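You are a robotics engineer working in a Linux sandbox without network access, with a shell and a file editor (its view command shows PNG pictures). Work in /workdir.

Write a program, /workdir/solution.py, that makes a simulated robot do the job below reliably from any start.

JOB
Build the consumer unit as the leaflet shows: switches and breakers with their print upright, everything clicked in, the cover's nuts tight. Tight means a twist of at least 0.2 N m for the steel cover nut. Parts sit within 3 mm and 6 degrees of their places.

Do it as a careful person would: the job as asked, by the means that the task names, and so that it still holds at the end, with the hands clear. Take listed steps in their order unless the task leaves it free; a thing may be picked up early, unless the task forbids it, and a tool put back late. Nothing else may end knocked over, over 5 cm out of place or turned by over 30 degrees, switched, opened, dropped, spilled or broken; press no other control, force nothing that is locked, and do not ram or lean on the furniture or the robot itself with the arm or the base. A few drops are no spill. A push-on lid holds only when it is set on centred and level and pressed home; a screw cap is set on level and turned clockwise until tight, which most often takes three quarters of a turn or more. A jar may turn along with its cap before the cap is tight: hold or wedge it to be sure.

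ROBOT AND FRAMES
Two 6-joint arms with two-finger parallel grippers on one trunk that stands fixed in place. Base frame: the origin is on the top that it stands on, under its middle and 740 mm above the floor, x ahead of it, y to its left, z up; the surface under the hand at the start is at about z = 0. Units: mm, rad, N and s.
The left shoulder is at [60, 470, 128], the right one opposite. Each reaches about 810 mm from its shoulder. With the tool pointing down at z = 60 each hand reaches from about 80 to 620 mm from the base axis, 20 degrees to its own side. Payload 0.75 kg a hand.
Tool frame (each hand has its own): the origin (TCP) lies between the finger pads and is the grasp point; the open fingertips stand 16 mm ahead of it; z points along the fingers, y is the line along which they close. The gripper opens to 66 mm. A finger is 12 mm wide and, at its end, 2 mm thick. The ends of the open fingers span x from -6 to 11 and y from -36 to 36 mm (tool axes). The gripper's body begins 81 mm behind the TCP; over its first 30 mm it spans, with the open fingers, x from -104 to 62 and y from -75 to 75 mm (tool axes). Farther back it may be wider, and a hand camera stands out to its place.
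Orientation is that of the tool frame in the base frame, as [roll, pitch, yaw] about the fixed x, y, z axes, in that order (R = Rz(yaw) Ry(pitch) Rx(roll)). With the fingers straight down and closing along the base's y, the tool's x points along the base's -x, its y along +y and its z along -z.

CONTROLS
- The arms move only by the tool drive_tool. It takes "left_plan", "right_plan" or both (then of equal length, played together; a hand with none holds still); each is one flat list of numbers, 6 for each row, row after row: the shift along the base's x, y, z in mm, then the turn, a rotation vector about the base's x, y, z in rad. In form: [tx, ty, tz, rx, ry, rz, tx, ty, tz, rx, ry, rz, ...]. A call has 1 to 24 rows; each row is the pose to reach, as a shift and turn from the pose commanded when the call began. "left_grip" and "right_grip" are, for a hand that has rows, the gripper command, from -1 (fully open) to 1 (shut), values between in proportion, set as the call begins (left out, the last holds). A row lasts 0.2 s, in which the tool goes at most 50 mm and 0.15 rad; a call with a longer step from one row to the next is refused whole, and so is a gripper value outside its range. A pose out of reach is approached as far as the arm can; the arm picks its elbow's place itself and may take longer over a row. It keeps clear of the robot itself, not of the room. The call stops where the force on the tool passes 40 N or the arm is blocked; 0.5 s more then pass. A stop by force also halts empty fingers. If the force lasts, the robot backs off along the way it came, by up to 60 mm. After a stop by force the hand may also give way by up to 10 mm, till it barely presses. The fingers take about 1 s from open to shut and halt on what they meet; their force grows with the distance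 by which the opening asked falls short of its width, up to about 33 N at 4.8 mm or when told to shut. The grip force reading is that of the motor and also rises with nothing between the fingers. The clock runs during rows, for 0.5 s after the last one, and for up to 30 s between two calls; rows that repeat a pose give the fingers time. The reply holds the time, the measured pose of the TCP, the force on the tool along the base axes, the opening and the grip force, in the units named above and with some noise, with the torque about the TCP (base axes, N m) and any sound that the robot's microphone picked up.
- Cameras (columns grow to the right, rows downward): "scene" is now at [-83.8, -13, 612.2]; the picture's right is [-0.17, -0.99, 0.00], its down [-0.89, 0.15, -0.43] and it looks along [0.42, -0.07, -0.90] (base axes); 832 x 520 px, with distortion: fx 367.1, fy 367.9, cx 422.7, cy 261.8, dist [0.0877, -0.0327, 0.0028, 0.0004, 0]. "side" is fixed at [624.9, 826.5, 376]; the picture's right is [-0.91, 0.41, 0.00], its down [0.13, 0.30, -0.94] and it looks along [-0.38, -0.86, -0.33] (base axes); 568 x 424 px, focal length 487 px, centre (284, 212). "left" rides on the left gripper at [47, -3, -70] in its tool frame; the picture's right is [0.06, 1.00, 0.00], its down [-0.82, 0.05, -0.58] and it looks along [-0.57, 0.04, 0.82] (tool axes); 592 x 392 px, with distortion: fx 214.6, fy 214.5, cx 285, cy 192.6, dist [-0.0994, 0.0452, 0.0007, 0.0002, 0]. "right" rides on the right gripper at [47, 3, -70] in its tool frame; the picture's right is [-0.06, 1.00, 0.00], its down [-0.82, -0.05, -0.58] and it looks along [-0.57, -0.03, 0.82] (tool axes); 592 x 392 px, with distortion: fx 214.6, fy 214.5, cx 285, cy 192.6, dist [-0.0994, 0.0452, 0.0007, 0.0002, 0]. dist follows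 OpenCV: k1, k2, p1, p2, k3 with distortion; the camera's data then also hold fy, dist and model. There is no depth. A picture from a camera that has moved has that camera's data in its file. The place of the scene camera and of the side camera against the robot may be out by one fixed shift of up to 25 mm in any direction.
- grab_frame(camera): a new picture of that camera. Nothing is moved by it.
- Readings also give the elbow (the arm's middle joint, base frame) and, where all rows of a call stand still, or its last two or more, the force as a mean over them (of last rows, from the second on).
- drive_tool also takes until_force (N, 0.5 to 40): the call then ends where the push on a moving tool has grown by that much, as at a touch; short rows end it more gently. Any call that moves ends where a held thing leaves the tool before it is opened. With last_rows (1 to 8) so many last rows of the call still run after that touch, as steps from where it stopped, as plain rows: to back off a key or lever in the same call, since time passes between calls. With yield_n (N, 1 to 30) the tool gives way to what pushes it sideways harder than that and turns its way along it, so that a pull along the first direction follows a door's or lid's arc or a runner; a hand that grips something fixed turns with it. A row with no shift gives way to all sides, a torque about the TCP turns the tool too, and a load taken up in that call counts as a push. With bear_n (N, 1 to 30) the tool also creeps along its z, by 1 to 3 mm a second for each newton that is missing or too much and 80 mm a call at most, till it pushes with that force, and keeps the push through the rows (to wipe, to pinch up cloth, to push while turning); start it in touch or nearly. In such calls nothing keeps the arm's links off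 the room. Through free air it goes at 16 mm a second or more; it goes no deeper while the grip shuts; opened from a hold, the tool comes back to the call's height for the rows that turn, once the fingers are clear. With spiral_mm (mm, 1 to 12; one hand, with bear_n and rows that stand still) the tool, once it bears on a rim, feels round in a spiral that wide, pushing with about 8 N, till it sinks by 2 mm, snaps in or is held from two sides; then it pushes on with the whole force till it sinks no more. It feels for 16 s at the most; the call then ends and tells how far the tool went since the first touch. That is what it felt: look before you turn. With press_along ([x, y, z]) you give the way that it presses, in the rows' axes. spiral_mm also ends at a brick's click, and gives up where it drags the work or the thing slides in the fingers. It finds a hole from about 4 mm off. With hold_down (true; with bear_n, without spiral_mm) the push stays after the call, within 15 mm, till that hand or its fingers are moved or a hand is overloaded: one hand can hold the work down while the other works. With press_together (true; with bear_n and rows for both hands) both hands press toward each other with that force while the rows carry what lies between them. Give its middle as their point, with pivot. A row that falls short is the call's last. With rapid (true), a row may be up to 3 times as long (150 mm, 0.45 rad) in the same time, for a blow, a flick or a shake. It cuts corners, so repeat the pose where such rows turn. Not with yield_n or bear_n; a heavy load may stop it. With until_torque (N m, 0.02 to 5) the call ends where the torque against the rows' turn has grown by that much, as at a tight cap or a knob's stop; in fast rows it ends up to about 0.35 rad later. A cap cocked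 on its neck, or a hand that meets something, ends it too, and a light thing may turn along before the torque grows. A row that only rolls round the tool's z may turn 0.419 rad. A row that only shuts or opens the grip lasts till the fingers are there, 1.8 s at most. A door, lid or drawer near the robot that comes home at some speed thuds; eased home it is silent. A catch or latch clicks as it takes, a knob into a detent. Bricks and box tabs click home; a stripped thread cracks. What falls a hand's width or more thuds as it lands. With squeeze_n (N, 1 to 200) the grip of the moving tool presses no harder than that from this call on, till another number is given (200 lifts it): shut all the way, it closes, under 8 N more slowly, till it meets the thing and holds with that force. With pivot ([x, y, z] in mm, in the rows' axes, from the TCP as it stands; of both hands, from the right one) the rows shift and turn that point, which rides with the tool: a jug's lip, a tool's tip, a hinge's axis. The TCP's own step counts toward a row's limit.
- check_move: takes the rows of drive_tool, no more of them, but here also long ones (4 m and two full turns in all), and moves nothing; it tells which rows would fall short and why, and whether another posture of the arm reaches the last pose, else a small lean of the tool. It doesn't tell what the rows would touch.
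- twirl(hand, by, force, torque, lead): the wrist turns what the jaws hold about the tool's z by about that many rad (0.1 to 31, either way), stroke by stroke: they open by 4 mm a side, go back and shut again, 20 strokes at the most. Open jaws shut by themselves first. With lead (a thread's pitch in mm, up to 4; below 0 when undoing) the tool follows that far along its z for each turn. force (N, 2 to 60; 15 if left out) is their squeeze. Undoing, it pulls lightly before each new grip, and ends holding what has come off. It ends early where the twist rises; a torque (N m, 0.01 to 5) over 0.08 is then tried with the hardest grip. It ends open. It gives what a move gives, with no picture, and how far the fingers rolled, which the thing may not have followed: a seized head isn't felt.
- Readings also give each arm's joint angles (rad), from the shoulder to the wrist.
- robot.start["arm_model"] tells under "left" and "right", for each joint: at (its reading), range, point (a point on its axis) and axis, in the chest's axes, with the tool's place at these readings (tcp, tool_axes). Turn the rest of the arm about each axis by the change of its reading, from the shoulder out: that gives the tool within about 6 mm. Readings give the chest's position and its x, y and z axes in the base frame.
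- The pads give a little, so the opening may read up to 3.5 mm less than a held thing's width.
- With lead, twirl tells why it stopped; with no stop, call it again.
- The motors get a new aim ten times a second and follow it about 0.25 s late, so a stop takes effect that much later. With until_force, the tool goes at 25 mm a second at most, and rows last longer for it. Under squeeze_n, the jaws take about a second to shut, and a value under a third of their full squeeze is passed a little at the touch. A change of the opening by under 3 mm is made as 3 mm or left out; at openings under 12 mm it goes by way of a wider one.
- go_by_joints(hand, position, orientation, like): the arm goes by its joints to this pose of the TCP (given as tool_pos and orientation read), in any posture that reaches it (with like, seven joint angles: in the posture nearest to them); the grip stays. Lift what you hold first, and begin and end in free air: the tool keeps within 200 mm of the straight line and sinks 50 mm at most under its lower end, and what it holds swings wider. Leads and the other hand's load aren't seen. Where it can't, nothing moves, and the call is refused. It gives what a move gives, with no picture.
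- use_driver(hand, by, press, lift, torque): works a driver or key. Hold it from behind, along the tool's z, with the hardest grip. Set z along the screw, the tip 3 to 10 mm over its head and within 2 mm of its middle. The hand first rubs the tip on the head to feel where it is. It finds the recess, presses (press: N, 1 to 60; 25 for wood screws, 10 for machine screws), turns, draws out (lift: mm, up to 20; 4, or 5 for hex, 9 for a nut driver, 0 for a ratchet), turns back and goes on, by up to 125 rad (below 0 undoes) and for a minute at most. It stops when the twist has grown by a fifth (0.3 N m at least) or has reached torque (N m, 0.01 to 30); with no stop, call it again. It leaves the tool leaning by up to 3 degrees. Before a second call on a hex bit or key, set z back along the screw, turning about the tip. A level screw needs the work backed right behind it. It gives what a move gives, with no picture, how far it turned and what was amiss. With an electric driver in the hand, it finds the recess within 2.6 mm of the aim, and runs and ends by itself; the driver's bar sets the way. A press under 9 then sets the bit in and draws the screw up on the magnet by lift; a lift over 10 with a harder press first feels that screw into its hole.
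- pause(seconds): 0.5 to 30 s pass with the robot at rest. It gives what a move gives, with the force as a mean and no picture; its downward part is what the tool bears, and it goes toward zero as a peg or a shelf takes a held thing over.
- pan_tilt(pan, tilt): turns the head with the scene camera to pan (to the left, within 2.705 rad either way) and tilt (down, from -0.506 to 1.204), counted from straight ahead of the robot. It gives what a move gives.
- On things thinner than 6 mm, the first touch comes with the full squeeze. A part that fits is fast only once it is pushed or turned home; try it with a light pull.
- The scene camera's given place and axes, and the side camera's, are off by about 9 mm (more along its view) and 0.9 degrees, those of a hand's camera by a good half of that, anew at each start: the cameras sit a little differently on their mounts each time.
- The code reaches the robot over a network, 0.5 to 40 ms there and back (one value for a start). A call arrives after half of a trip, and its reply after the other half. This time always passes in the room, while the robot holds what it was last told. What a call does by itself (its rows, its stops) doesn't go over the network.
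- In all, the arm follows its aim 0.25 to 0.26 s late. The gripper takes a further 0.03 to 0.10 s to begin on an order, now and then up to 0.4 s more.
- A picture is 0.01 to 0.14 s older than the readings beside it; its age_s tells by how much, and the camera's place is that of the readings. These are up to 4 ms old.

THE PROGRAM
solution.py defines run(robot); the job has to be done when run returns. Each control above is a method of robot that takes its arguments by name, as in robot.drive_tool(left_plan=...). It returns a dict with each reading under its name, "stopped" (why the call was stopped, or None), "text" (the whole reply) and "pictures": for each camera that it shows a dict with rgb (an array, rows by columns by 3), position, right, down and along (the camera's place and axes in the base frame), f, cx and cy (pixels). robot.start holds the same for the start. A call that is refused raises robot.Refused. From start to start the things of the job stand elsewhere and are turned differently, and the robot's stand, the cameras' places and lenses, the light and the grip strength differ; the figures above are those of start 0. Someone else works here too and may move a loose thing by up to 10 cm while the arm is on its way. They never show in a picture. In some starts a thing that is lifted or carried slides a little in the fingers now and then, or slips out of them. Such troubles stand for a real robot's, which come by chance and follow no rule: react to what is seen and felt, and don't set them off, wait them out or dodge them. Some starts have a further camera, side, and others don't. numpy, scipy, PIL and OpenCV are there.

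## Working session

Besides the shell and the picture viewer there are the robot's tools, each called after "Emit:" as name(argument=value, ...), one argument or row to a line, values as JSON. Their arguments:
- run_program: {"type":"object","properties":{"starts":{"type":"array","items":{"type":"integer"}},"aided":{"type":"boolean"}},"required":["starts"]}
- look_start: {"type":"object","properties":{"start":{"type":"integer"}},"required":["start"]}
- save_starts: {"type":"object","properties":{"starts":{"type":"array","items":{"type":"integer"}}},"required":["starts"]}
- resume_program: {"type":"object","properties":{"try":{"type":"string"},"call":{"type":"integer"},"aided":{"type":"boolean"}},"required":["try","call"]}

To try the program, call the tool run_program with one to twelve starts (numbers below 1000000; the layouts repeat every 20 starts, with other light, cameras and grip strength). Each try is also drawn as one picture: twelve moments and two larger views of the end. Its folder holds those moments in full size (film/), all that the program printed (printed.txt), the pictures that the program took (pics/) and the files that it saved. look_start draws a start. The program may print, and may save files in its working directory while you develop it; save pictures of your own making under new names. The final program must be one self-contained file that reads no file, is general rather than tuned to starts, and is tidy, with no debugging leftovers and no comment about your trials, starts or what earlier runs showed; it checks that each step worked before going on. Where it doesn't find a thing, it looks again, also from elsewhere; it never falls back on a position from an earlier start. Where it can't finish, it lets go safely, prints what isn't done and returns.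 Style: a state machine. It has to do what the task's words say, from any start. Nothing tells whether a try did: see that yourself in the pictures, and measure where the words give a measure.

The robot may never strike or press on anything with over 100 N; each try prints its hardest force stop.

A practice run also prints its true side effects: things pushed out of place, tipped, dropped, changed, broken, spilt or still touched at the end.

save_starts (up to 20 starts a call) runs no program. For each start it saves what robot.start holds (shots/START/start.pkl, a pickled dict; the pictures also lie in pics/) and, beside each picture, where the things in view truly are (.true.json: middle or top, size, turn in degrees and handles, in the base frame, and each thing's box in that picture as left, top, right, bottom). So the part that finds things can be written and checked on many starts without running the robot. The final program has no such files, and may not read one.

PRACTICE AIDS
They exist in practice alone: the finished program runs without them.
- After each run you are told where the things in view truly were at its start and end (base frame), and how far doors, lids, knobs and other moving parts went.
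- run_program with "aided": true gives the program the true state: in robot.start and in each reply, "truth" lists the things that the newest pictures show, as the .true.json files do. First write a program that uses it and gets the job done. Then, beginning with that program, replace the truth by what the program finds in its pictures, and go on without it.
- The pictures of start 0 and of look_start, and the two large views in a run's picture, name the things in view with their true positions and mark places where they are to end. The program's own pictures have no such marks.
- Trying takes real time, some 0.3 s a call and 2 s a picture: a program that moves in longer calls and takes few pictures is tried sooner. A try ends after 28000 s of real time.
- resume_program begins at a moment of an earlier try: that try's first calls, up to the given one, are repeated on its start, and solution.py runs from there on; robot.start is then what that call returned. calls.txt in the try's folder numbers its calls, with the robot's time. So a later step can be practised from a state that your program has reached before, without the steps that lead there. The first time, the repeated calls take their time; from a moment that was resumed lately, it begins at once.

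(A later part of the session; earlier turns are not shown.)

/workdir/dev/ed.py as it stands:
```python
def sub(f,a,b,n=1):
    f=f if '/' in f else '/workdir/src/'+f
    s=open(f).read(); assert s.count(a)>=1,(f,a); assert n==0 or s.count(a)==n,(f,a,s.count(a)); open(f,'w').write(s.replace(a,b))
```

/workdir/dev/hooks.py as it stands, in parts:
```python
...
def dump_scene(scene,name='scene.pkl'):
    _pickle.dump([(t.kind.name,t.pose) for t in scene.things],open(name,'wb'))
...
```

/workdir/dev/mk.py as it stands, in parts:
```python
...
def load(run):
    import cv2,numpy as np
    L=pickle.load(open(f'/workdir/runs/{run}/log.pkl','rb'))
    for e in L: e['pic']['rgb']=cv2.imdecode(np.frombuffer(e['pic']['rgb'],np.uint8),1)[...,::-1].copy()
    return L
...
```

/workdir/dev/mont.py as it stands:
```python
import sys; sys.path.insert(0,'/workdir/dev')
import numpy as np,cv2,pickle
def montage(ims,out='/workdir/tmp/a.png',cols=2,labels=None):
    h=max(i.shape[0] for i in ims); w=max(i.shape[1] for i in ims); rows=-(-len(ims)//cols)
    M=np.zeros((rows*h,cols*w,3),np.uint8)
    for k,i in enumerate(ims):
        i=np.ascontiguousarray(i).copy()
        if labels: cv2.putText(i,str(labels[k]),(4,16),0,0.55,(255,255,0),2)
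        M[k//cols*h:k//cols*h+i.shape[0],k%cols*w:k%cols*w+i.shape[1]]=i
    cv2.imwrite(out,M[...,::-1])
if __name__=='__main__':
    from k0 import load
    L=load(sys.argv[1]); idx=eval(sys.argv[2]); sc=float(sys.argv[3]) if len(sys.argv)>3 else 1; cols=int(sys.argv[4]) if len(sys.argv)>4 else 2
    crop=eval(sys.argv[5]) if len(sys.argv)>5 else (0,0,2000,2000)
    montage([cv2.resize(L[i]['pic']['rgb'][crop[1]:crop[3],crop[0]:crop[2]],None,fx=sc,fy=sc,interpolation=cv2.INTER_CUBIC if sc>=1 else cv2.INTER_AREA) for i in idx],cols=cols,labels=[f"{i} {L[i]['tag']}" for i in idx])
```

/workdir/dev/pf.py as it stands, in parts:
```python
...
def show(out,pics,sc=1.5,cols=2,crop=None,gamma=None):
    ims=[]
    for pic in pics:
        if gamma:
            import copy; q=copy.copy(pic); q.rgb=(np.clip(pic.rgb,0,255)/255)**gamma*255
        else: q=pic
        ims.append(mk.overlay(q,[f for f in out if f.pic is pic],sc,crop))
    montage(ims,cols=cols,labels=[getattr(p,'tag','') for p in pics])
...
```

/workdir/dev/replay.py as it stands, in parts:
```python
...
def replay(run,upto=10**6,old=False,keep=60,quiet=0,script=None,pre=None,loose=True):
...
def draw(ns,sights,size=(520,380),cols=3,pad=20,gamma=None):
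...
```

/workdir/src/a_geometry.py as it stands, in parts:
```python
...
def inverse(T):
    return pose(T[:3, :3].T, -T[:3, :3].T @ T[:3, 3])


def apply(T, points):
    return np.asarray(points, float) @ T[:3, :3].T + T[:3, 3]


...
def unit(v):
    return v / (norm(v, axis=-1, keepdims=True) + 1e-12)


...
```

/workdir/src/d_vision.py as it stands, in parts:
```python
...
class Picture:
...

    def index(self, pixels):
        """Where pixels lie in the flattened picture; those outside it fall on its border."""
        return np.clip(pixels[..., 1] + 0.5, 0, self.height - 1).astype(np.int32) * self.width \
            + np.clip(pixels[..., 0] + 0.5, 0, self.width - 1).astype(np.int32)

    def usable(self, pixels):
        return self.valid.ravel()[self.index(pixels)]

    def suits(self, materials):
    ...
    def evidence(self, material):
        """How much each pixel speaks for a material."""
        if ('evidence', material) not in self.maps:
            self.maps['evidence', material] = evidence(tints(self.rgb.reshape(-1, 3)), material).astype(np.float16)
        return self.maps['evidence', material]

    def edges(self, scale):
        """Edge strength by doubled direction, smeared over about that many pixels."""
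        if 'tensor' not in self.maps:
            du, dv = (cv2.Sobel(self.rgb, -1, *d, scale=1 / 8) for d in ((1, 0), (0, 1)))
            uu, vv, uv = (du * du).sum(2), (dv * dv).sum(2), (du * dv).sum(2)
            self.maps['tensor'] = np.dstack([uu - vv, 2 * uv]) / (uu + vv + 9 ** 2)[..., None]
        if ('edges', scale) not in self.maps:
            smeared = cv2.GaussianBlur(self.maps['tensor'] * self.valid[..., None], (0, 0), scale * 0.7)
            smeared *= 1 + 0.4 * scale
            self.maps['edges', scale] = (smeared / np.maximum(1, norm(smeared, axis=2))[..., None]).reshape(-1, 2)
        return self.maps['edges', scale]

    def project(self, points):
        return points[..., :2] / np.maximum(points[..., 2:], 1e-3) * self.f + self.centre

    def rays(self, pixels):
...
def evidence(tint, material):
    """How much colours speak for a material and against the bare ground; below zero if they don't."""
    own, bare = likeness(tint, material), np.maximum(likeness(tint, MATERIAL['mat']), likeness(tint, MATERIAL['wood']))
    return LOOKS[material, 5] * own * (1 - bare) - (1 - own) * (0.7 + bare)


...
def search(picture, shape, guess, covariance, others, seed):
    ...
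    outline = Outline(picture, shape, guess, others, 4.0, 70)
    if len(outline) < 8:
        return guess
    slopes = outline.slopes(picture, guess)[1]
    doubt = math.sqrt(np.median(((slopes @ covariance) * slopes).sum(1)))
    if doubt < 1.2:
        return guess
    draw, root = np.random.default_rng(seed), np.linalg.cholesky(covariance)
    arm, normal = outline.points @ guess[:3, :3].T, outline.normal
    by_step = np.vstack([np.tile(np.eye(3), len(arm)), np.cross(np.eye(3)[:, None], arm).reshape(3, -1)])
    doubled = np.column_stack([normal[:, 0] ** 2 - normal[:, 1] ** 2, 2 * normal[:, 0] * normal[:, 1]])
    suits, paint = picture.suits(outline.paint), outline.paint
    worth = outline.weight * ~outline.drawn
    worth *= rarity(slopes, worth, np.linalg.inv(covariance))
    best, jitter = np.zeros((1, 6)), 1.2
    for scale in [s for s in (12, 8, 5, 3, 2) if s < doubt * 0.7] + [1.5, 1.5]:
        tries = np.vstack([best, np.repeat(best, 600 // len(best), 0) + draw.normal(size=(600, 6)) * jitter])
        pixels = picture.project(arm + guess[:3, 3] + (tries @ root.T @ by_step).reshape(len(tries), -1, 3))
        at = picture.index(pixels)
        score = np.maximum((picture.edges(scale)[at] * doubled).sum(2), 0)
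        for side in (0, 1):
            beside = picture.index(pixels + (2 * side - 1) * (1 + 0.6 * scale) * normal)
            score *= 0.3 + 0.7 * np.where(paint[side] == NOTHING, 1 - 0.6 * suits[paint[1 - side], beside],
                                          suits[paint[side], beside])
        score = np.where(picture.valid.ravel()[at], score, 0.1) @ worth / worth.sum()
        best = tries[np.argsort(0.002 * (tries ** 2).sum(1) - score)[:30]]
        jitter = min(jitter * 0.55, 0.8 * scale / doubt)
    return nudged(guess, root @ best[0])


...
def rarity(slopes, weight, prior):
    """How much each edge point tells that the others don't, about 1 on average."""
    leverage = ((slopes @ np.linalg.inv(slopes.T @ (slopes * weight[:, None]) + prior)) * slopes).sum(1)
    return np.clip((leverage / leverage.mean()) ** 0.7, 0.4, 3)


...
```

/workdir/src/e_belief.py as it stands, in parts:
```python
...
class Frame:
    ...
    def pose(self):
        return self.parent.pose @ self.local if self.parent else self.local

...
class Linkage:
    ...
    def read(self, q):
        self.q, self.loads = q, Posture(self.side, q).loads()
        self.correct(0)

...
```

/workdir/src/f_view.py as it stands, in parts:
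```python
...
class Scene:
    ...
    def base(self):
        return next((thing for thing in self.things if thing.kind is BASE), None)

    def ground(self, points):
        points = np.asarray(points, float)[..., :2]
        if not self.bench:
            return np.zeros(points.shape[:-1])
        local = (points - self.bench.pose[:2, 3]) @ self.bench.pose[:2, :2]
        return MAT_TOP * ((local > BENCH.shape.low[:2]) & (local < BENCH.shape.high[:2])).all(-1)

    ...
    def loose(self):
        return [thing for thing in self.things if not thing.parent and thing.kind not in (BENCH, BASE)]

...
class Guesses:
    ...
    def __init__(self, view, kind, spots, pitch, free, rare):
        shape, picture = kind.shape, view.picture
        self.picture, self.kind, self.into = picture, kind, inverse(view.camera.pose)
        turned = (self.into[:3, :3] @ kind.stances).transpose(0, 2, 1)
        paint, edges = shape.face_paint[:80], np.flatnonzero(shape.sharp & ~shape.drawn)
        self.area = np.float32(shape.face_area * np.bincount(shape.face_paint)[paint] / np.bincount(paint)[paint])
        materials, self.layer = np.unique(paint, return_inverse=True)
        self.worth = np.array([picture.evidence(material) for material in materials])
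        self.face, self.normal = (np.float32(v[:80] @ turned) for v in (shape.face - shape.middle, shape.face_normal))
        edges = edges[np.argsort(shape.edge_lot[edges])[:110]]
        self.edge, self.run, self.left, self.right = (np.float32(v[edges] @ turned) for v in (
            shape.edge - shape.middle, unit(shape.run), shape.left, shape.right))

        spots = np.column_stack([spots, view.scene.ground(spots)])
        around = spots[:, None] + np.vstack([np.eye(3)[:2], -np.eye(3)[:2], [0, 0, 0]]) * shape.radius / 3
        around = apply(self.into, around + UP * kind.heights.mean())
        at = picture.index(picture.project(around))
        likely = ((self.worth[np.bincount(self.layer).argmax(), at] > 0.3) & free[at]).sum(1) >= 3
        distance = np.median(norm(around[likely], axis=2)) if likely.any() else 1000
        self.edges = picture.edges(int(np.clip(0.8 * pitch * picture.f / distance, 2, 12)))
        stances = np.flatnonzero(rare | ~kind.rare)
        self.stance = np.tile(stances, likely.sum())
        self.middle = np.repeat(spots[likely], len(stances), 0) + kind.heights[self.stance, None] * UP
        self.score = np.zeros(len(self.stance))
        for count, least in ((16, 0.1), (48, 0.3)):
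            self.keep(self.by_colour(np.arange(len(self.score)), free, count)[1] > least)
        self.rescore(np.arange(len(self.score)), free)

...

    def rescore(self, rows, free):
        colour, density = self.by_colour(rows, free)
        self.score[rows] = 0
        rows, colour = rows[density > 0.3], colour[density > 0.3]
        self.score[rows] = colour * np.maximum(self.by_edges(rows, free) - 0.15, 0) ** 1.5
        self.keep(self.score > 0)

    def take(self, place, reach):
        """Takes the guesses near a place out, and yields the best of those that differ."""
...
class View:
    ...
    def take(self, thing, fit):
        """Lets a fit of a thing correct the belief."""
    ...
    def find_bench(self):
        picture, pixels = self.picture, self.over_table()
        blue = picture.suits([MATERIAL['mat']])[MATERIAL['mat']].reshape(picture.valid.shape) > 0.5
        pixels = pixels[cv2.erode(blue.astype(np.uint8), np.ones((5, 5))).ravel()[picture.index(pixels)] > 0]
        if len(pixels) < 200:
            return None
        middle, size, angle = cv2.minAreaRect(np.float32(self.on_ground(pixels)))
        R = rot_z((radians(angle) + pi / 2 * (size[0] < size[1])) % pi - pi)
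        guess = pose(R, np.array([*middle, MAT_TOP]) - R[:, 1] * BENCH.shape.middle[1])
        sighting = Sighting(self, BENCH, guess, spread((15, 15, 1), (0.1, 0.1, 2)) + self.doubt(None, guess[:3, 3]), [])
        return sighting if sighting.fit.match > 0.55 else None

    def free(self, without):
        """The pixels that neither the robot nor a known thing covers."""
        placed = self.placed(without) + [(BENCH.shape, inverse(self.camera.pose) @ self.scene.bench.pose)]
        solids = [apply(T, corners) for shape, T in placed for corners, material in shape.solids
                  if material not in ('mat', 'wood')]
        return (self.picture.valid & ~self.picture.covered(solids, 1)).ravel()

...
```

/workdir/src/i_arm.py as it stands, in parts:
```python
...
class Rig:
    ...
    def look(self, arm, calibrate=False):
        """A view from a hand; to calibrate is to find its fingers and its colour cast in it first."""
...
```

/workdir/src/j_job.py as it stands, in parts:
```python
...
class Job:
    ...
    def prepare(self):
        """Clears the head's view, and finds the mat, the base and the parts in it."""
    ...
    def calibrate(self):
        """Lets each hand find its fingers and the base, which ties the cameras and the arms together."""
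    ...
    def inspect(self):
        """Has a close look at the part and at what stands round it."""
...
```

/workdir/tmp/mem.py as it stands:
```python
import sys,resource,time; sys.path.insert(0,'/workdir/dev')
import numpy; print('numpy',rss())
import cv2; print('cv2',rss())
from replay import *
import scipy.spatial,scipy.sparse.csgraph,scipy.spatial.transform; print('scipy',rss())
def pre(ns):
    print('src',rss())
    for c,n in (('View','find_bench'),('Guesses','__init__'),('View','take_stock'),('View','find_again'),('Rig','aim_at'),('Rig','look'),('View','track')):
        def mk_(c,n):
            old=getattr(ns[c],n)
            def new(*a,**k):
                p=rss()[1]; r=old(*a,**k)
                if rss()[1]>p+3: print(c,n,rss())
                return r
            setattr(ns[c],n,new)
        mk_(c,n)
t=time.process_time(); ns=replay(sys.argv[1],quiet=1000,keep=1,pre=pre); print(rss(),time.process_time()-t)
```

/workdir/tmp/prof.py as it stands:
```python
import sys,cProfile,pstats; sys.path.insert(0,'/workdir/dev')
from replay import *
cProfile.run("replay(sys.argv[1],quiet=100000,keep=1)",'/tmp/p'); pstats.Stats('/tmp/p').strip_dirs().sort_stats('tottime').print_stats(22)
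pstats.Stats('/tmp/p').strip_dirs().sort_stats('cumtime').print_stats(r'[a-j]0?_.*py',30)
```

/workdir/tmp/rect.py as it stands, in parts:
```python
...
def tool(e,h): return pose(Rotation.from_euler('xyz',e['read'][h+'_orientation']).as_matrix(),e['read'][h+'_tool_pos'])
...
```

```bash
cd /workdir; python3 - <<'E'
import sys; sys.path.insert(0,'/workdir/dev')
from ed import sub
sub('d_vision.py','''    def index(self, pixels):
        """Where pixels lie in the flattened picture; those outside it fall on its border."""
        return np.clip(pixels[..., 1] + 0.5, 0, self.height - 1).astype(np.int32) * self.width \\
            + np.clip(pixels[..., 0] + 0.5, 0, self.width - 1).astype(np.int32)

    def usable(self, pixels):
        return self.valid.ravel()[self.index(pixels)]
''','''    def index(self, u, v):
        """Where pixels lie in the flattened picture; those outside it fall on its border."""
        return np.clip(v + 0.5, 0, self.height - 1).astype(np.int32) * self.width \\
            + np.clip(u + 0.5, 0, self.width - 1).astype(np.int32)

    def usable(self, pixels):
        return self.valid.take(self.index(pixels[..., 0], pixels[..., 1]))
''')
sub('d_vision.py','''    def project(self, points):
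        return points[..., :2] / np.maximum(points[..., 2:], 1e-3) * self.f + self.centre
''','''    def pixel(self, x, y, z):
        scale = self.f / np.maximum(z, 1e-3)
        return x * scale + self.centre[0], y * scale + self.centre[1]

    def project(self, points):
        return np.stack(self.pixel(*np.moveaxis(points, -1, 0)), -1)
''')
sub('d_vision.py',"""[..., None]).reshape(-1, 2)
""","""[..., None]).reshape(-1, 2).T.copy()
""")
s=open('src/d_vision.py').read()
a=s.index("    arm, normal = outline.points @ guess[:3, :3].T"); b=s.index("        best = tries[np.argsort(0.002")
s=s[:a]+'''    arm, (nu, nv) = outline.points @ guess[:3, :3].T, np.float32(outline.normal.T)
    by_step = np.concatenate([np.eye(3)[:, None] + 0 * arm, np.cross(np.eye(3)[:, None], arm)]).transpose(2, 0, 1)
    points, by_step = np.float32(arm + guess[:3, 3]).T[:, None], np.float32(root.T @ by_step)
    suits, paint = picture.suits(outline.paint), outline.paint
    layer = np.int32(np.where(paint == NOTHING, paint[::-1], paint) * suits.shape[1])
    floor, gain = np.float32(np.where(paint == NOTHING, 1, 0.3)), np.float32(np.where(paint == NOTHING, -0.42, 0.7))
    worth = outline.weight * ~outline.drawn
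    worth *= rarity(slopes, worth, np.linalg.inv(covariance))
    best, jitter = np.zeros((1, 6)), 1.2
    for scale in [s for s in (12, 8, 5, 3, 2) if s < doubt * 0.7] + [1.5, 1.5]:
        tries = np.vstack([best, np.repeat(best, 600 // len(best), 0) + draw.normal(size=(600, 6)) * jitter])
        u, v = picture.pixel(*(points + np.float32(tries) @ by_step))
        at, (along, aslant) = picture.index(u, v), picture.edges(scale)
        score = np.maximum(along.take(at) * (nu * nu - nv * nv) + aslant.take(at) * (2 * nu * nv), 0)
        for side, way in enumerate(SIDES):
            aside = way * (1 + 0.6 * scale)
            score *= floor[side] + gain[side] * suits.take(layer[side] + picture.index(u + aside * nu, v + aside * nv))
        score = np.where(picture.valid.take(at), score, 0.1) @ worth / worth.sum()
'''+s[b:]
open('src/d_vision.py','w').write(s)
s=open('src/f_view.py').read()
a=s.index("        turned = (self.into"); b=s.index("    def rescore(")
s=s[:a]+'''        turned = (self.into[:3, :3] @ kind.stances).transpose(1, 0, 2)
        paint, edges = shape.face_paint[:80], np.flatnonzero(shape.sharp & ~shape.drawn)
        self.area = np.float32(shape.face_area * np.bincount(shape.face_paint)[paint] / np.bincount(paint)[paint])
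        materials, layer = np.unique(paint, return_inverse=True)
        self.worth = np.array([picture.evidence(material) for material in materials])
        self.layer = np.int32(layer * len(free))
        self.face, self.normal = (np.float32(turned @ v[:80].T) for v in (shape.face - shape.middle, shape.face_normal))
        edges = edges[np.argsort(shape.edge_lot[edges])[:110]]
        self.edge, self.run, self.left, self.right = (np.float32(turned @ v[edges].T) for v in (
            shape.edge - shape.middle, unit(shape.run), shape.left, shape.right))

        spots = np.column_stack([spots, view.scene.ground(spots)])
        around = spots + np.vstack([np.eye(3)[:2], -np.eye(3)[:2], [0, 0, 0]])[:, None] * shape.radius / 3
        around = apply(self.into, around + UP * kind.heights.mean())
        at = picture.index(*picture.pixel(*around.T))
        likely = ((self.worth[np.bincount(layer).argmax(), at] > 0.3) & free[at]).sum(1) >= 3
        distance = np.median(norm(around[:, likely], axis=2)) if likely.any() else 1000
        self.edges = picture.edges(int(np.clip(0.8 * pitch * picture.f / distance, 2, 12)))
        stances = np.flatnonzero(rare | ~kind.rare)
        self.stance = np.tile(stances, likely.sum())
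        self.middle = np.repeat(spots[likely], len(stances), 0) + kind.heights[self.stance, None] * UP
        self.score = np.zeros(len(self.stance))
        for count, least in ((16, 0.1), (48, 0.3)):
            self.keep(self.by_colour(np.arange(len(self.score)), free, count)[1] > least)
        self.rescore(np.arange(len(self.score)), free)

    def keep(self, which):
        self.stance, self.middle, self.score = self.stance[which], self.middle[which], self.score[which]

    def batches(self, rows):
        """The guesses, some at a time: their stances, their middles and the directions from these to the camera."""
        for i in range(0, len(rows), 500):
            middle = np.float32(apply(self.into, self.middle[rows[i:i + 500]]))
            yield slice(i, i + 500), self.stance[rows[i:i + 500]], middle.T[..., None], -unit(middle).T[..., None]

    def by_colour(self, rows, free, count=80):
        """The evidence of the faces, and that for each square mm of them."""
        score, whole = np.zeros((2, len(rows)))
        for part, stance, middle, sight in self.batches(rows):
            area = np.maximum((self.normal[:, stance, :count] * sight).sum(0), 0) * self.area[:count]
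            at = self.picture.index(*self.picture.pixel(*(middle + self.face[:, stance, :count])))
            score[part] = (area * free.take(at) * self.worth.take(self.layer[:count] + at)).sum(1)
            whole[part] = area.sum(1)
        return score, score / (whole + 1)

    def by_edges(self, rows, free):
        """The share of the edges that show."""
        share = np.zeros(len(rows))
        for part, stance, middle, sight in self.batches(rows):
            left, right = ((normal[:, stance] * sight).sum(0) > 0 for normal in (self.left, self.right))
            points, run = middle + self.edge[:, stance], self.run[:, stance]
            u, v = run[:2] - points[:2] * (run[2] / np.maximum(points[2], 1))
            at, length = self.picture.index(*self.picture.pixel(*points)), np.sqrt(u * u + v * v + 1e-6)
            weight = ((left != right) + np.float32(0.3) * (left & right)) * length
            hits = (self.edges[0].take(at) * (v * v - u * u) - self.edges[1].take(at) * 2 * u * v) / length ** 2
            share[part] = (np.where(free.take(at), np.maximum(hits, 0), 0.25) * weight).sum(1) / (weight.sum(1) + 1e-6)
        return share

'''+s[b:]
s=s.replace(".ravel()[picture.index(pixels)] > 0]",".take(picture.index(*pixels.T)) > 0]")
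open('src/f_view.py','w').write(s)
E
timeout 300 python3 tmp/prof.py 012_start8 | grep -E "^ +[0-9]|Error" | cut -c1-120 | head -14; timeout 300 python3 tmp/mem.py 012_start8 | tail -1
```

```text
         5113680 function calls (5058157 primitive calls) in 18.373 seconds
   187404    2.021    0.000    2.021    0.000 {method 'reduce' of 'numpy.ufunc' objects}
     4144    1.235    0.000    1.797    0.000 b_solids.py:124(cast)
      239    0.869    0.004    4.233    0.018 d_vision.py:195(search)
      156    0.659    0.004    1.609    0.010 f_view.py:126(by_colour)
       88    0.658    0.007    1.399    0.016 f_view.py:136(by_edges)
    14144    0.655    0.000    0.655    0.000 {method 'take' of 'numpy.ndarray' objects}
     3966    0.539    0.000    0.616    0.000 d_vision.py:109(likeness)
     2312    0.539    0.000    2.730    0.001 b_solids.py:144(cast)
    15286    0.453    0.000    0.453    0.000 d_vision.py:80(pixel)
     3564    0.417    0.000    0.447    0.000 b_solids.py:79(strewn)
      717    0.370    0.001    3.218    0.004 d_vision.py:127(__init__)
       17    0.356    0.021    1.518    0.089 b_solids.py:78(__init__)
      702    0.337    0.000    1.316    0.002 d_vision.py:68(edges)
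(197, 209) 16.373937501
```

```bash
cd /workdir; cat > dev/x_survey_replay.py <<'E'
def experiment(robot):
    job=Job(robot); scene=job.scene; tape=robot._r
    job.spent['prepare']=1; job.prepare(); job.calibrate()
    while True:
        k=next((k for k in range(tape.i+1,len(tape.R)) if tape.R[k][0]=='grab_frame'),None)
        if k is None: break
        arm=job.rig.arms[tape.R[k][1]['camera']=='right']
        for j in range(tape.i+1,k):
            for a in job.rig.arms: a.read(tape.R[j][2])
        tape.n+=k-1-tape.i; tape.i=k-1
        def off(t):
            p=apply(inverse(arm.tool.pose),t.middle); return np.hypot(p[0]+(0.2 if RUN>'012' else 0)*p[2],p[1])
        thing=min(scene.loose(),key=off)
        if off(thing)>30:
            job.rig.look(arm); print('(skipped)'); continue
        job.rig.aim_at=lambda *a,**k: arm; job.thing=thing; job.steps=[(thing.kind,STEPS[0][1])]
        job.inspect()
    dump_scene(scene,'/workdir/tmp/scene%d.pkl'%START)
E
cat > tmp/sv.py <<'E'
"""survey replays: prints what is wrong"""
import sys; sys.path.insert(0,'/workdir/dev')
from replay import *
import io,contextlib
TR=pickle.load(open('/workdir/tmp/truth.pkl','rb')); S=[]
for run in sys.argv[1:]:
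    buf=io.StringIO()
    def pre(ns):
        ns['RUN']=run; old=ns['View'].find_again
        def fa(self,thing,*a):
            k=thing.kind; r=old(self,thing,*a); s=[s for s in ns['SIGHTS'] if s.n==ns['ROBOT'].n]
            s=s[-1] if r else s[0]
            if not r or s.fit.match<.8 or s.surface.match<.75: S.append(s); s.n='%s#%d%s'%(run[9:],s.n,'' if r else ' X')
            notes.append('%s%s%s%.2f/%.2f'%('' if r else 'X-',k.name[:3],'>'+thing.kind.name[:3] if thing.kind is not k else '',s.fit.match,s.surface.match)); return r
        ns['View'].find_again=fa
    notes=[]
    with contextlib.redirect_stdout(buf): ns=replay(run,keep=8,pre=pre,script='/workdir/dev/x_survey_replay.py')
    open(f'/workdir/tmp/sv_{run}.txt','w').write(buf.getvalue())
    sc=ns['JOB'].scene; tr=[dict(t,kind=ns['kind_of'](t)) for t in TR[ns['START']%20]]; used=[]; bad=[]
    b=[t for t in tr if t['kind'] is ns['BASE']][0]; W=ns['pose'](ns['rot_z'](np.radians(b['yaw'])),(*b['centre'][:2],9))@ns['inverse'](sc.base.pose)
    for th in sc.loose():
        m=ns['apply'](W,th.middle); t=min(tr,key=lambda t:np.linalg.norm(m-t['centre'])); d=np.linalg.norm(m-t['centre']); tilt=np.degrees(np.arccos(np.clip(th.pose[2,2],-1,1)))
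        if t['kind'] is th.kind and d<12:
            used.append(t)
            if abs(tilt-t['tilt'])>4 or abs(m[2]-t['centre'][2])>1.6: bad.append('%s%s tilt %.0f/%.0f dz %.1f'%(th.kind.name,'' if th.inspected else '?',tilt,t['tilt'],m[2]-t['centre'][2]))
        elif th.kind is ns['NUT'] and d>20: bad.append('nut%s t%.0f'%('' if th.inspected else '?',tilt))
        else: bad.append('FALSE %s%s %s (%s %.0f)'%(th.kind.name,'' if th.inspected else '?',m.round(),t['name'],d))
    print(run,*notes); print('    ',bad,'MISSED',[(t['name'],t['centre']) for t in tr if not any(t is u for u in used) and t is not b],flush=True)
if S: draw(ns,S[:24],(260,200),6,pad=12,gamma=.8)
E
timeout 550 python3 tmp/sv.py $(ls runs | grep -E "^012")
```

```text
012_start1 mai>tri0.91/0.99 blu0.91/0.90 gre0.93/0.90 mai0.96/0.97 gro0.87/0.86 yel0.96/0.91 blu0.95/0.91 gre0.92/0.90 gro0.83/0.90 yel0.91/0.89 neu0.84/0.91 nut0.85/0.88 ear0.78/0.95 bla0.97/0.96 cov0.96/0.99 nut0.72/0.93
     ['cover tilt 0/0 dz -3.5', 'earth bar tilt 99/90 dz -2.2', 'neutral bar tilt 91/86 dz 1.7', 'nut t3', 'nut t0'] MISSED [('orange busbar', [255.0, -33.0, 16.0])]
012_start10 mai0.94/0.96 blu0.93/0.90 tri0.92/0.96 gre0.95/0.92 gro0.84/0.86 yel0.94/0.90 gre0.98/0.95 blu0.97/0.89 gro0.86/0.87 yel0.95/0.90 neu0.77/0.88
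     ['earth bar? tilt 96/90 dz -3.0', 'neutral bar tilt 111/95 dz -2.6', 'grommet tilt 49/48 dz -3.1', 'FALSE grommet? [148.0 494.0  13.0] (black trip switch 127)', 'nut? t8'] MISSED []
012_start12 blu0.93/0.88 gre0.97/0.91 mai0.84/0.94 yel0.97/0.90 gro0.89/0.93 gre0.94/0.94 blu0.93/0.89 yel0.93/0.84 ear0.97/0.94 tri0.91/0.98 bla0.95/0.92 neu0.82/0.90 gro0.87/0.89 bus0.97/0.88 cov0.97/0.98
     [] MISSED []
012_start15 blu0.94/0.89 gro0.81/0.88 mai0.96/0.97 gre0.95/0.91 yel0.92/0.89 gre0.97/0.92 ear0.81/0.93 blu0.95/0.91 nut0.67/0.90 tri0.90/0.98 neu0.85/0.87 bus0.98/0.86 gro0.82/0.75
     ['cover? tilt 1/0 dz -1.8', 'FALSE blanking module? [ 202.0 -251.0   -3.0] (grey blanking module 23)', 'grommet tilt 180/0 dz -0.6', 'grommet tilt 0/180 dz -1.2', 'nut? t0', 'nut t0'] MISSED [('grey blanking module', [193.0, -242.0, 16.0]), ('yellow breaker', [348.0, 100.0, 46.0])]
012_start17 gro0.81/0.93 blu0.93/0.89 gro0.76/0.94 gre0.93/0.91 tri0.93/0.99 mai0.96/0.98 yel0.93/0.91 gre0.95/0.93 blu0.94/0.90 yel0.93/0.90 neu0.77/0.87 bus0.96/0.83 ear0.87/0.80 bla0.93/0.95 cov0.96/1.00
     ['FALSE earth bar [ 212.0 -165.0   -0.0] (green earth bar 14)', 'neutral bar tilt 90/90 dz -1.7'] MISSED [('green earth bar', [208.0, -169.0, 13.0])]
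012_start19 mai0.90/0.96 gro0.94/0.91 blu0.96/0.88 gre0.98/0.91 tri0.82/0.92 yel0.96/0.90 gre0.91/0.94 blu0.97/0.91 bus0.91/0.90 yel0.97/0.91 gro0.93/0.90 ear0.80/0.94 neu0.76/0.85 bla0.93/0.99 nut0.88/0.80 nut0.94/0.96 cov0.97/0.94
     ['main switch tilt 89/90 dz -1.7', 'earth bar tilt 95/90 dz 2.8', 'nut t0', 'nut t18'] MISSED []
012_start2 mai0.90/0.96 blu0.88/0.82 gro0.89/0.91 neu0.93/0.81 gre0.90/0.87
     ['cover? tilt 1/0 dz -3.9', 'FALSE main switch? [567.0 233.0  27.0] (black trip switch 2)', 'earth bar? tilt 109/95 dz -3.7', 'grommet tilt 180/0 dz -0.5'] MISSED [('black trip switch', [566.0, 231.0, 27.0]), ('cable grommet', [615.0, 391.0, 14.0])]
012_start3 gro0.82/0.86 tri0.89/0.97 blu0.91/0.89 gre0.93/0.89 gro0.89/0.90 tri0.88/0.95 yel0.91/0.89 gre0.95/0.93 blu0.91/0.89 yel0.92/0.88 ear0.84/0.93 nut0.91/0.94 neu0.72/0.90 bla0.88/0.92 bus0.91/0.86 cov0.96/0.99
     ['FALSE trip switch [205.0 229.0  25.0] (red main switch 1)', 'neutral bar tilt 83/85 dz -2.8', 'grommet tilt 1/0 dz -2.4', 'nut t0'] MISSED [('red main switch', [205.0, 229.0, 25.0])]
012_start6 tri0.93/0.95 blu0.94/0.87 gro0.80/0.94 gro0.78/0.88 gre0.95/0.90 yel0.91/0.89 gre0.96/0.92 blu0.90/0.87 mai0.92/0.94 yel0.91/0.88 ear0.87/0.96 neu0.89/0.83 bus0.94/0.89 nut>gro0.73/0.94 bla0.98/0.97 cov0.98/1.00
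     ['earth bar tilt 84/89 dz -1.5', 'FALSE grommet [ 216.0 -213.0    2.0] (orange busbar 59)'] MISSED []
012_start8 blu0.92/0.88 gro0.66/0.68 gro0.88/0.89 mai0.81/0.93 gre0.96/0.89 tri0.92/0.87 yel0.95/0.85 gre0.96/0.87 blu0.98/0.85 yel0.94/0.84 neu0.80/0.84 bus0.91/0.86 ear0.92/0.91 nut0.95/0.91 bla0.96/0.95 nut0.94/0.93 cov0.96/0.88
     ['grommet tilt 180/0 dz 0.1', 'nut t0', 'nut t0'] MISSED []
```

View /workdir/tmp/a.png

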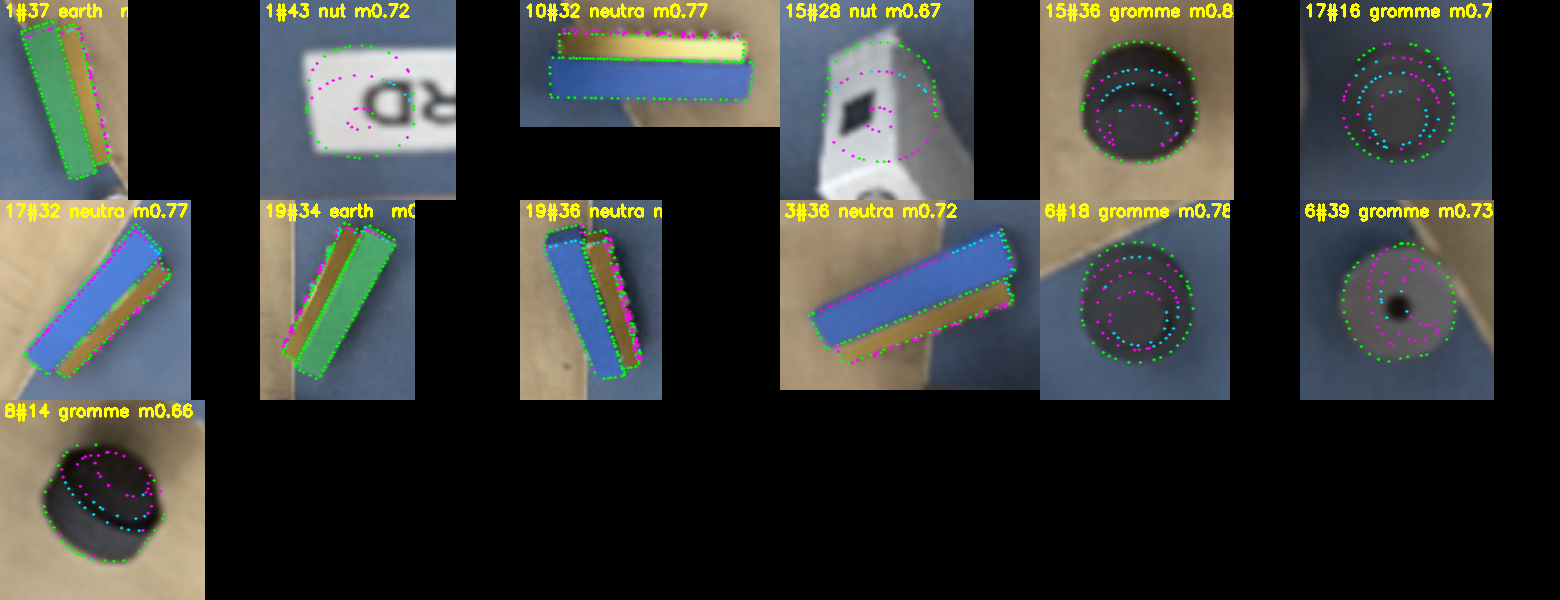

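```bash
cd /workdir; grep -B1 -A3 -E "trip" tmp/sv_012_start3.txt | cut -c1-150 | head -24; grep -E "adopt #4" tmp/sv_012_start15.txt | cut -c1-130; grep -E "earth" tmp/sv_012_start17.txt | cut -c1-130;  python3 - <<'E'
import sys,glob,cv2; sys.path.insert(0,'/workdir/dev')
from mont import montage
def im(run,k): return cv2.imread(sorted(f for f in glob.glob(f'runs/{run}/pics/*.png') if '/000_' not in f)[k])[...,::-1]
ims=[im('012_start1',0)[130:400,150:720],im('012_start15',0)[130:400,150:720],im('012_start3',8),im('012_start17',15)]
ims=[cv2.resize(i,None,fx=1.35,fy=1.35,interpolation=cv2.INTER_CUBIC) for i in ims]
montage(ims,cols=2,labels=['1','15','3','17'])
E
```

```text
   adopt #4 cover m0.96 c0.99 n448 [ 412.4 -372.9   40.1] err[ 2.4 -6.9 -2.9] tilt 1/0
   adopt #4 trip switch m0.83 c0.92 n94 [200.9 222.3  20.2] err[ -39.1 -103.7   -6.8] tilt 78/90
   adopt #4 green breaker m0.95 c0.89 n95 [492.3 175.7  46.0] err[-4.7 -4.3  0.0] tilt 0/0
   adopt #4 trip switch m0.93 c0.93 n141 [236.8 321.2  22.8] err[-3.2 -4.8 -4.2] tilt 92/90
   adopt #4 yellow breaker m0.96 c0.86 n103 [367.3 221.4  46.0] err[-4.7 -5.6  0.0] tilt 0/0
   adopt #4 blanking module m0.95 c0.93 n70 [ 220.0 -115.8   13.4] err[ 0.0 -7.8 -4.6] tilt 92/90
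   adopt #4 blue breaker m0.95 c0.88 n101 [367.2 171.5  46.0] err[-4.8 -5.5  0.0] tilt 0/0
--
   adopt #12 grommet m0.82 c0.86 n48 [310.6 355.2  17.6] err[ 4.6  0.2 -2.4] tilt 1/0
   track #12 trip swi m0.85 c0.96 n214 [0.9 -0.9 0.7|-0.1 0.8 -0.7] err[ 6.7  0.8 -2.7] tilt 91/90
   track #12 green br m0.88 c0.83 n156 [-0.5 0.7 -1.5|0.1 0.8 -1.2] err[ 6.7 -1.6 -0.0] tilt 0/0
   track #12 blue bre m0.92 c0.84 n173 [-0.4 0.2 -0.1|0.2 0.5 -0.6] err[ 6.6 -1.6 -0.1] tilt 0/0
== inspect  #13 t26 trip switch
   adopt #14 trip switch m0.89 c0.97 n180 [247.0 325.0  25.7] err[ 7.0 -1.0 -1.3] tilt 91/90
   track #14 trip swi m0.76 c0.84 n90 [-2.9 -2.1 -0.0|-0.6 -0.2 -0.6] err[-29.9 -98.6  -3.7] tilt 78/90
   track #14 grommet m0.77 c0.86 n34 [-0.1 0.4 -1.0|0.6 0.4 1.0] err[ 6.8 -1.5 -2.4] tilt 1/0
== inspect  #15 t26 blue breaker
   adopt #16 blue breaker m0.91 c0.89 n202 [379.6 324.5  45.9] err[ 5.6 -2.5 -0.1] tilt 0/0
--
   track #20 green br m0.88 c0.97 n188 [-1.6 0.1 0.6|0.2 0.3 -1.0] err[ 7.1 -1.8  0.1] tilt 0/0
== inspect  #21 t26 trip switch
   adopt #22 trip switch m0.88 c0.95 n144 [210.2 227.6  24.8] err[-29.8 -98.4  -2.2] tilt 79/90
   track #22 trip swi m0.91 c0.95 n204 [0.0 -0.2 0.7|0.1 -0.1 0.2] err[ 6.7  0.2 -0.1] tilt 91/90
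== inspect  #23 t26 yellow breaker
   adopt #4 bench m0.76 c0.69 n733 [479.4 -87.7 135.9] 
   adopt #4 base m0.92 c0.95 n497 [419.3 -90.8  51.5] err[13.3 -3.8 -0.5] tilt 0/0
   adopt #4 cover m0.95 c0.98 n392 [ 432.5 -498.4   41.6] err[19.5 -4.4 -1.4] tilt 1/0
   adopt #4 main switch m0.92 c0.95 n78 [519.7 280.8  26.7] err[ 7.7 -2.2 -0.3] tilt 90/90
   adopt #4 blanking module m0.86 c0.95 n59 [ 218.8 -257.2   -2.3] err[ 25.8 -15.2 -18.3] tilt 96/87
   adopt #4 green breaker m0.96 c0.90 n92 [350.9 246.3  46.1] err[ 8.9 -3.7  0.1] tilt 0/0
   adopt #4 green breaker m0.96 c0.88 n94 [481.4 158.4  46.0] err[10.4 -1.6  0.0] tilt 0/0
   adopt #4 trip switch m0.90 c0.97 n96 [216.1  77.8  24.2] err[12.1 -5.2 -2.8] tilt 89/90
   adopt #4 yellow breaker m0.95 c0.87 n93 [353.8 196.8  46.0] err[ 9.8 -3.2  0.0] tilt 0/0
   adopt #4 blue breaker m0.95 c0.89 n94 [349.0 296.8  46.0] err[ 9.0 -3.2  0.0] tilt 0/0
   adopt #4 blue breaker m0.95 c0.88 n102 [356.8 147.3  46.0] err[10.8 -2.7  0.0] tilt 0/0
   adopt #4 busbar m0.96 c0.84 n99 [314.6 -64.1  16.0] err[13.6 -3.1 -0.0] tilt 0/0
   adopt #4 earth bar m0.77 c0.89 n87 [212.7 156.4   8.4] err[13.7 -2.6 -6.6] tilt 105/90
   adopt #4 neutral bar m0.85 c0.82 n70 [229.9 -16.8  12.0] err[13.9 -4.8 -3.0] tilt 96/90
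   adopt #4 grommet m0.85 c0.85 n29 [250.0 293.1  23.2] err[ 8.0 -5.9  3.2] tilt 90/0
   adopt #4 grommet m0.76 c0.66 n27 [ 168.5 -102.7   14.1] err[12.5 -4.7  3.1] tilt 90/180
   adopt #4 nut m0.90 c0.76 n21 [ 351.5 -289.3   14.6] 
   adopt #4 nut m0.85 c0.88 n20 [332.3  98.2  14.6] 
   adopt #4 earth bar m0.81 c0.88 n79 [ 235.0 -173.5    4.5] err[27.0 -4.5 -8.5] tilt 110/104
== inspect  #36 t26 earth bar
   adopt #37 earth bar m0.87 c0.80 n76 [ 219.3 -161.8    2.8] err[ 11.3   7.2 -10.2] tilt 175/104
```

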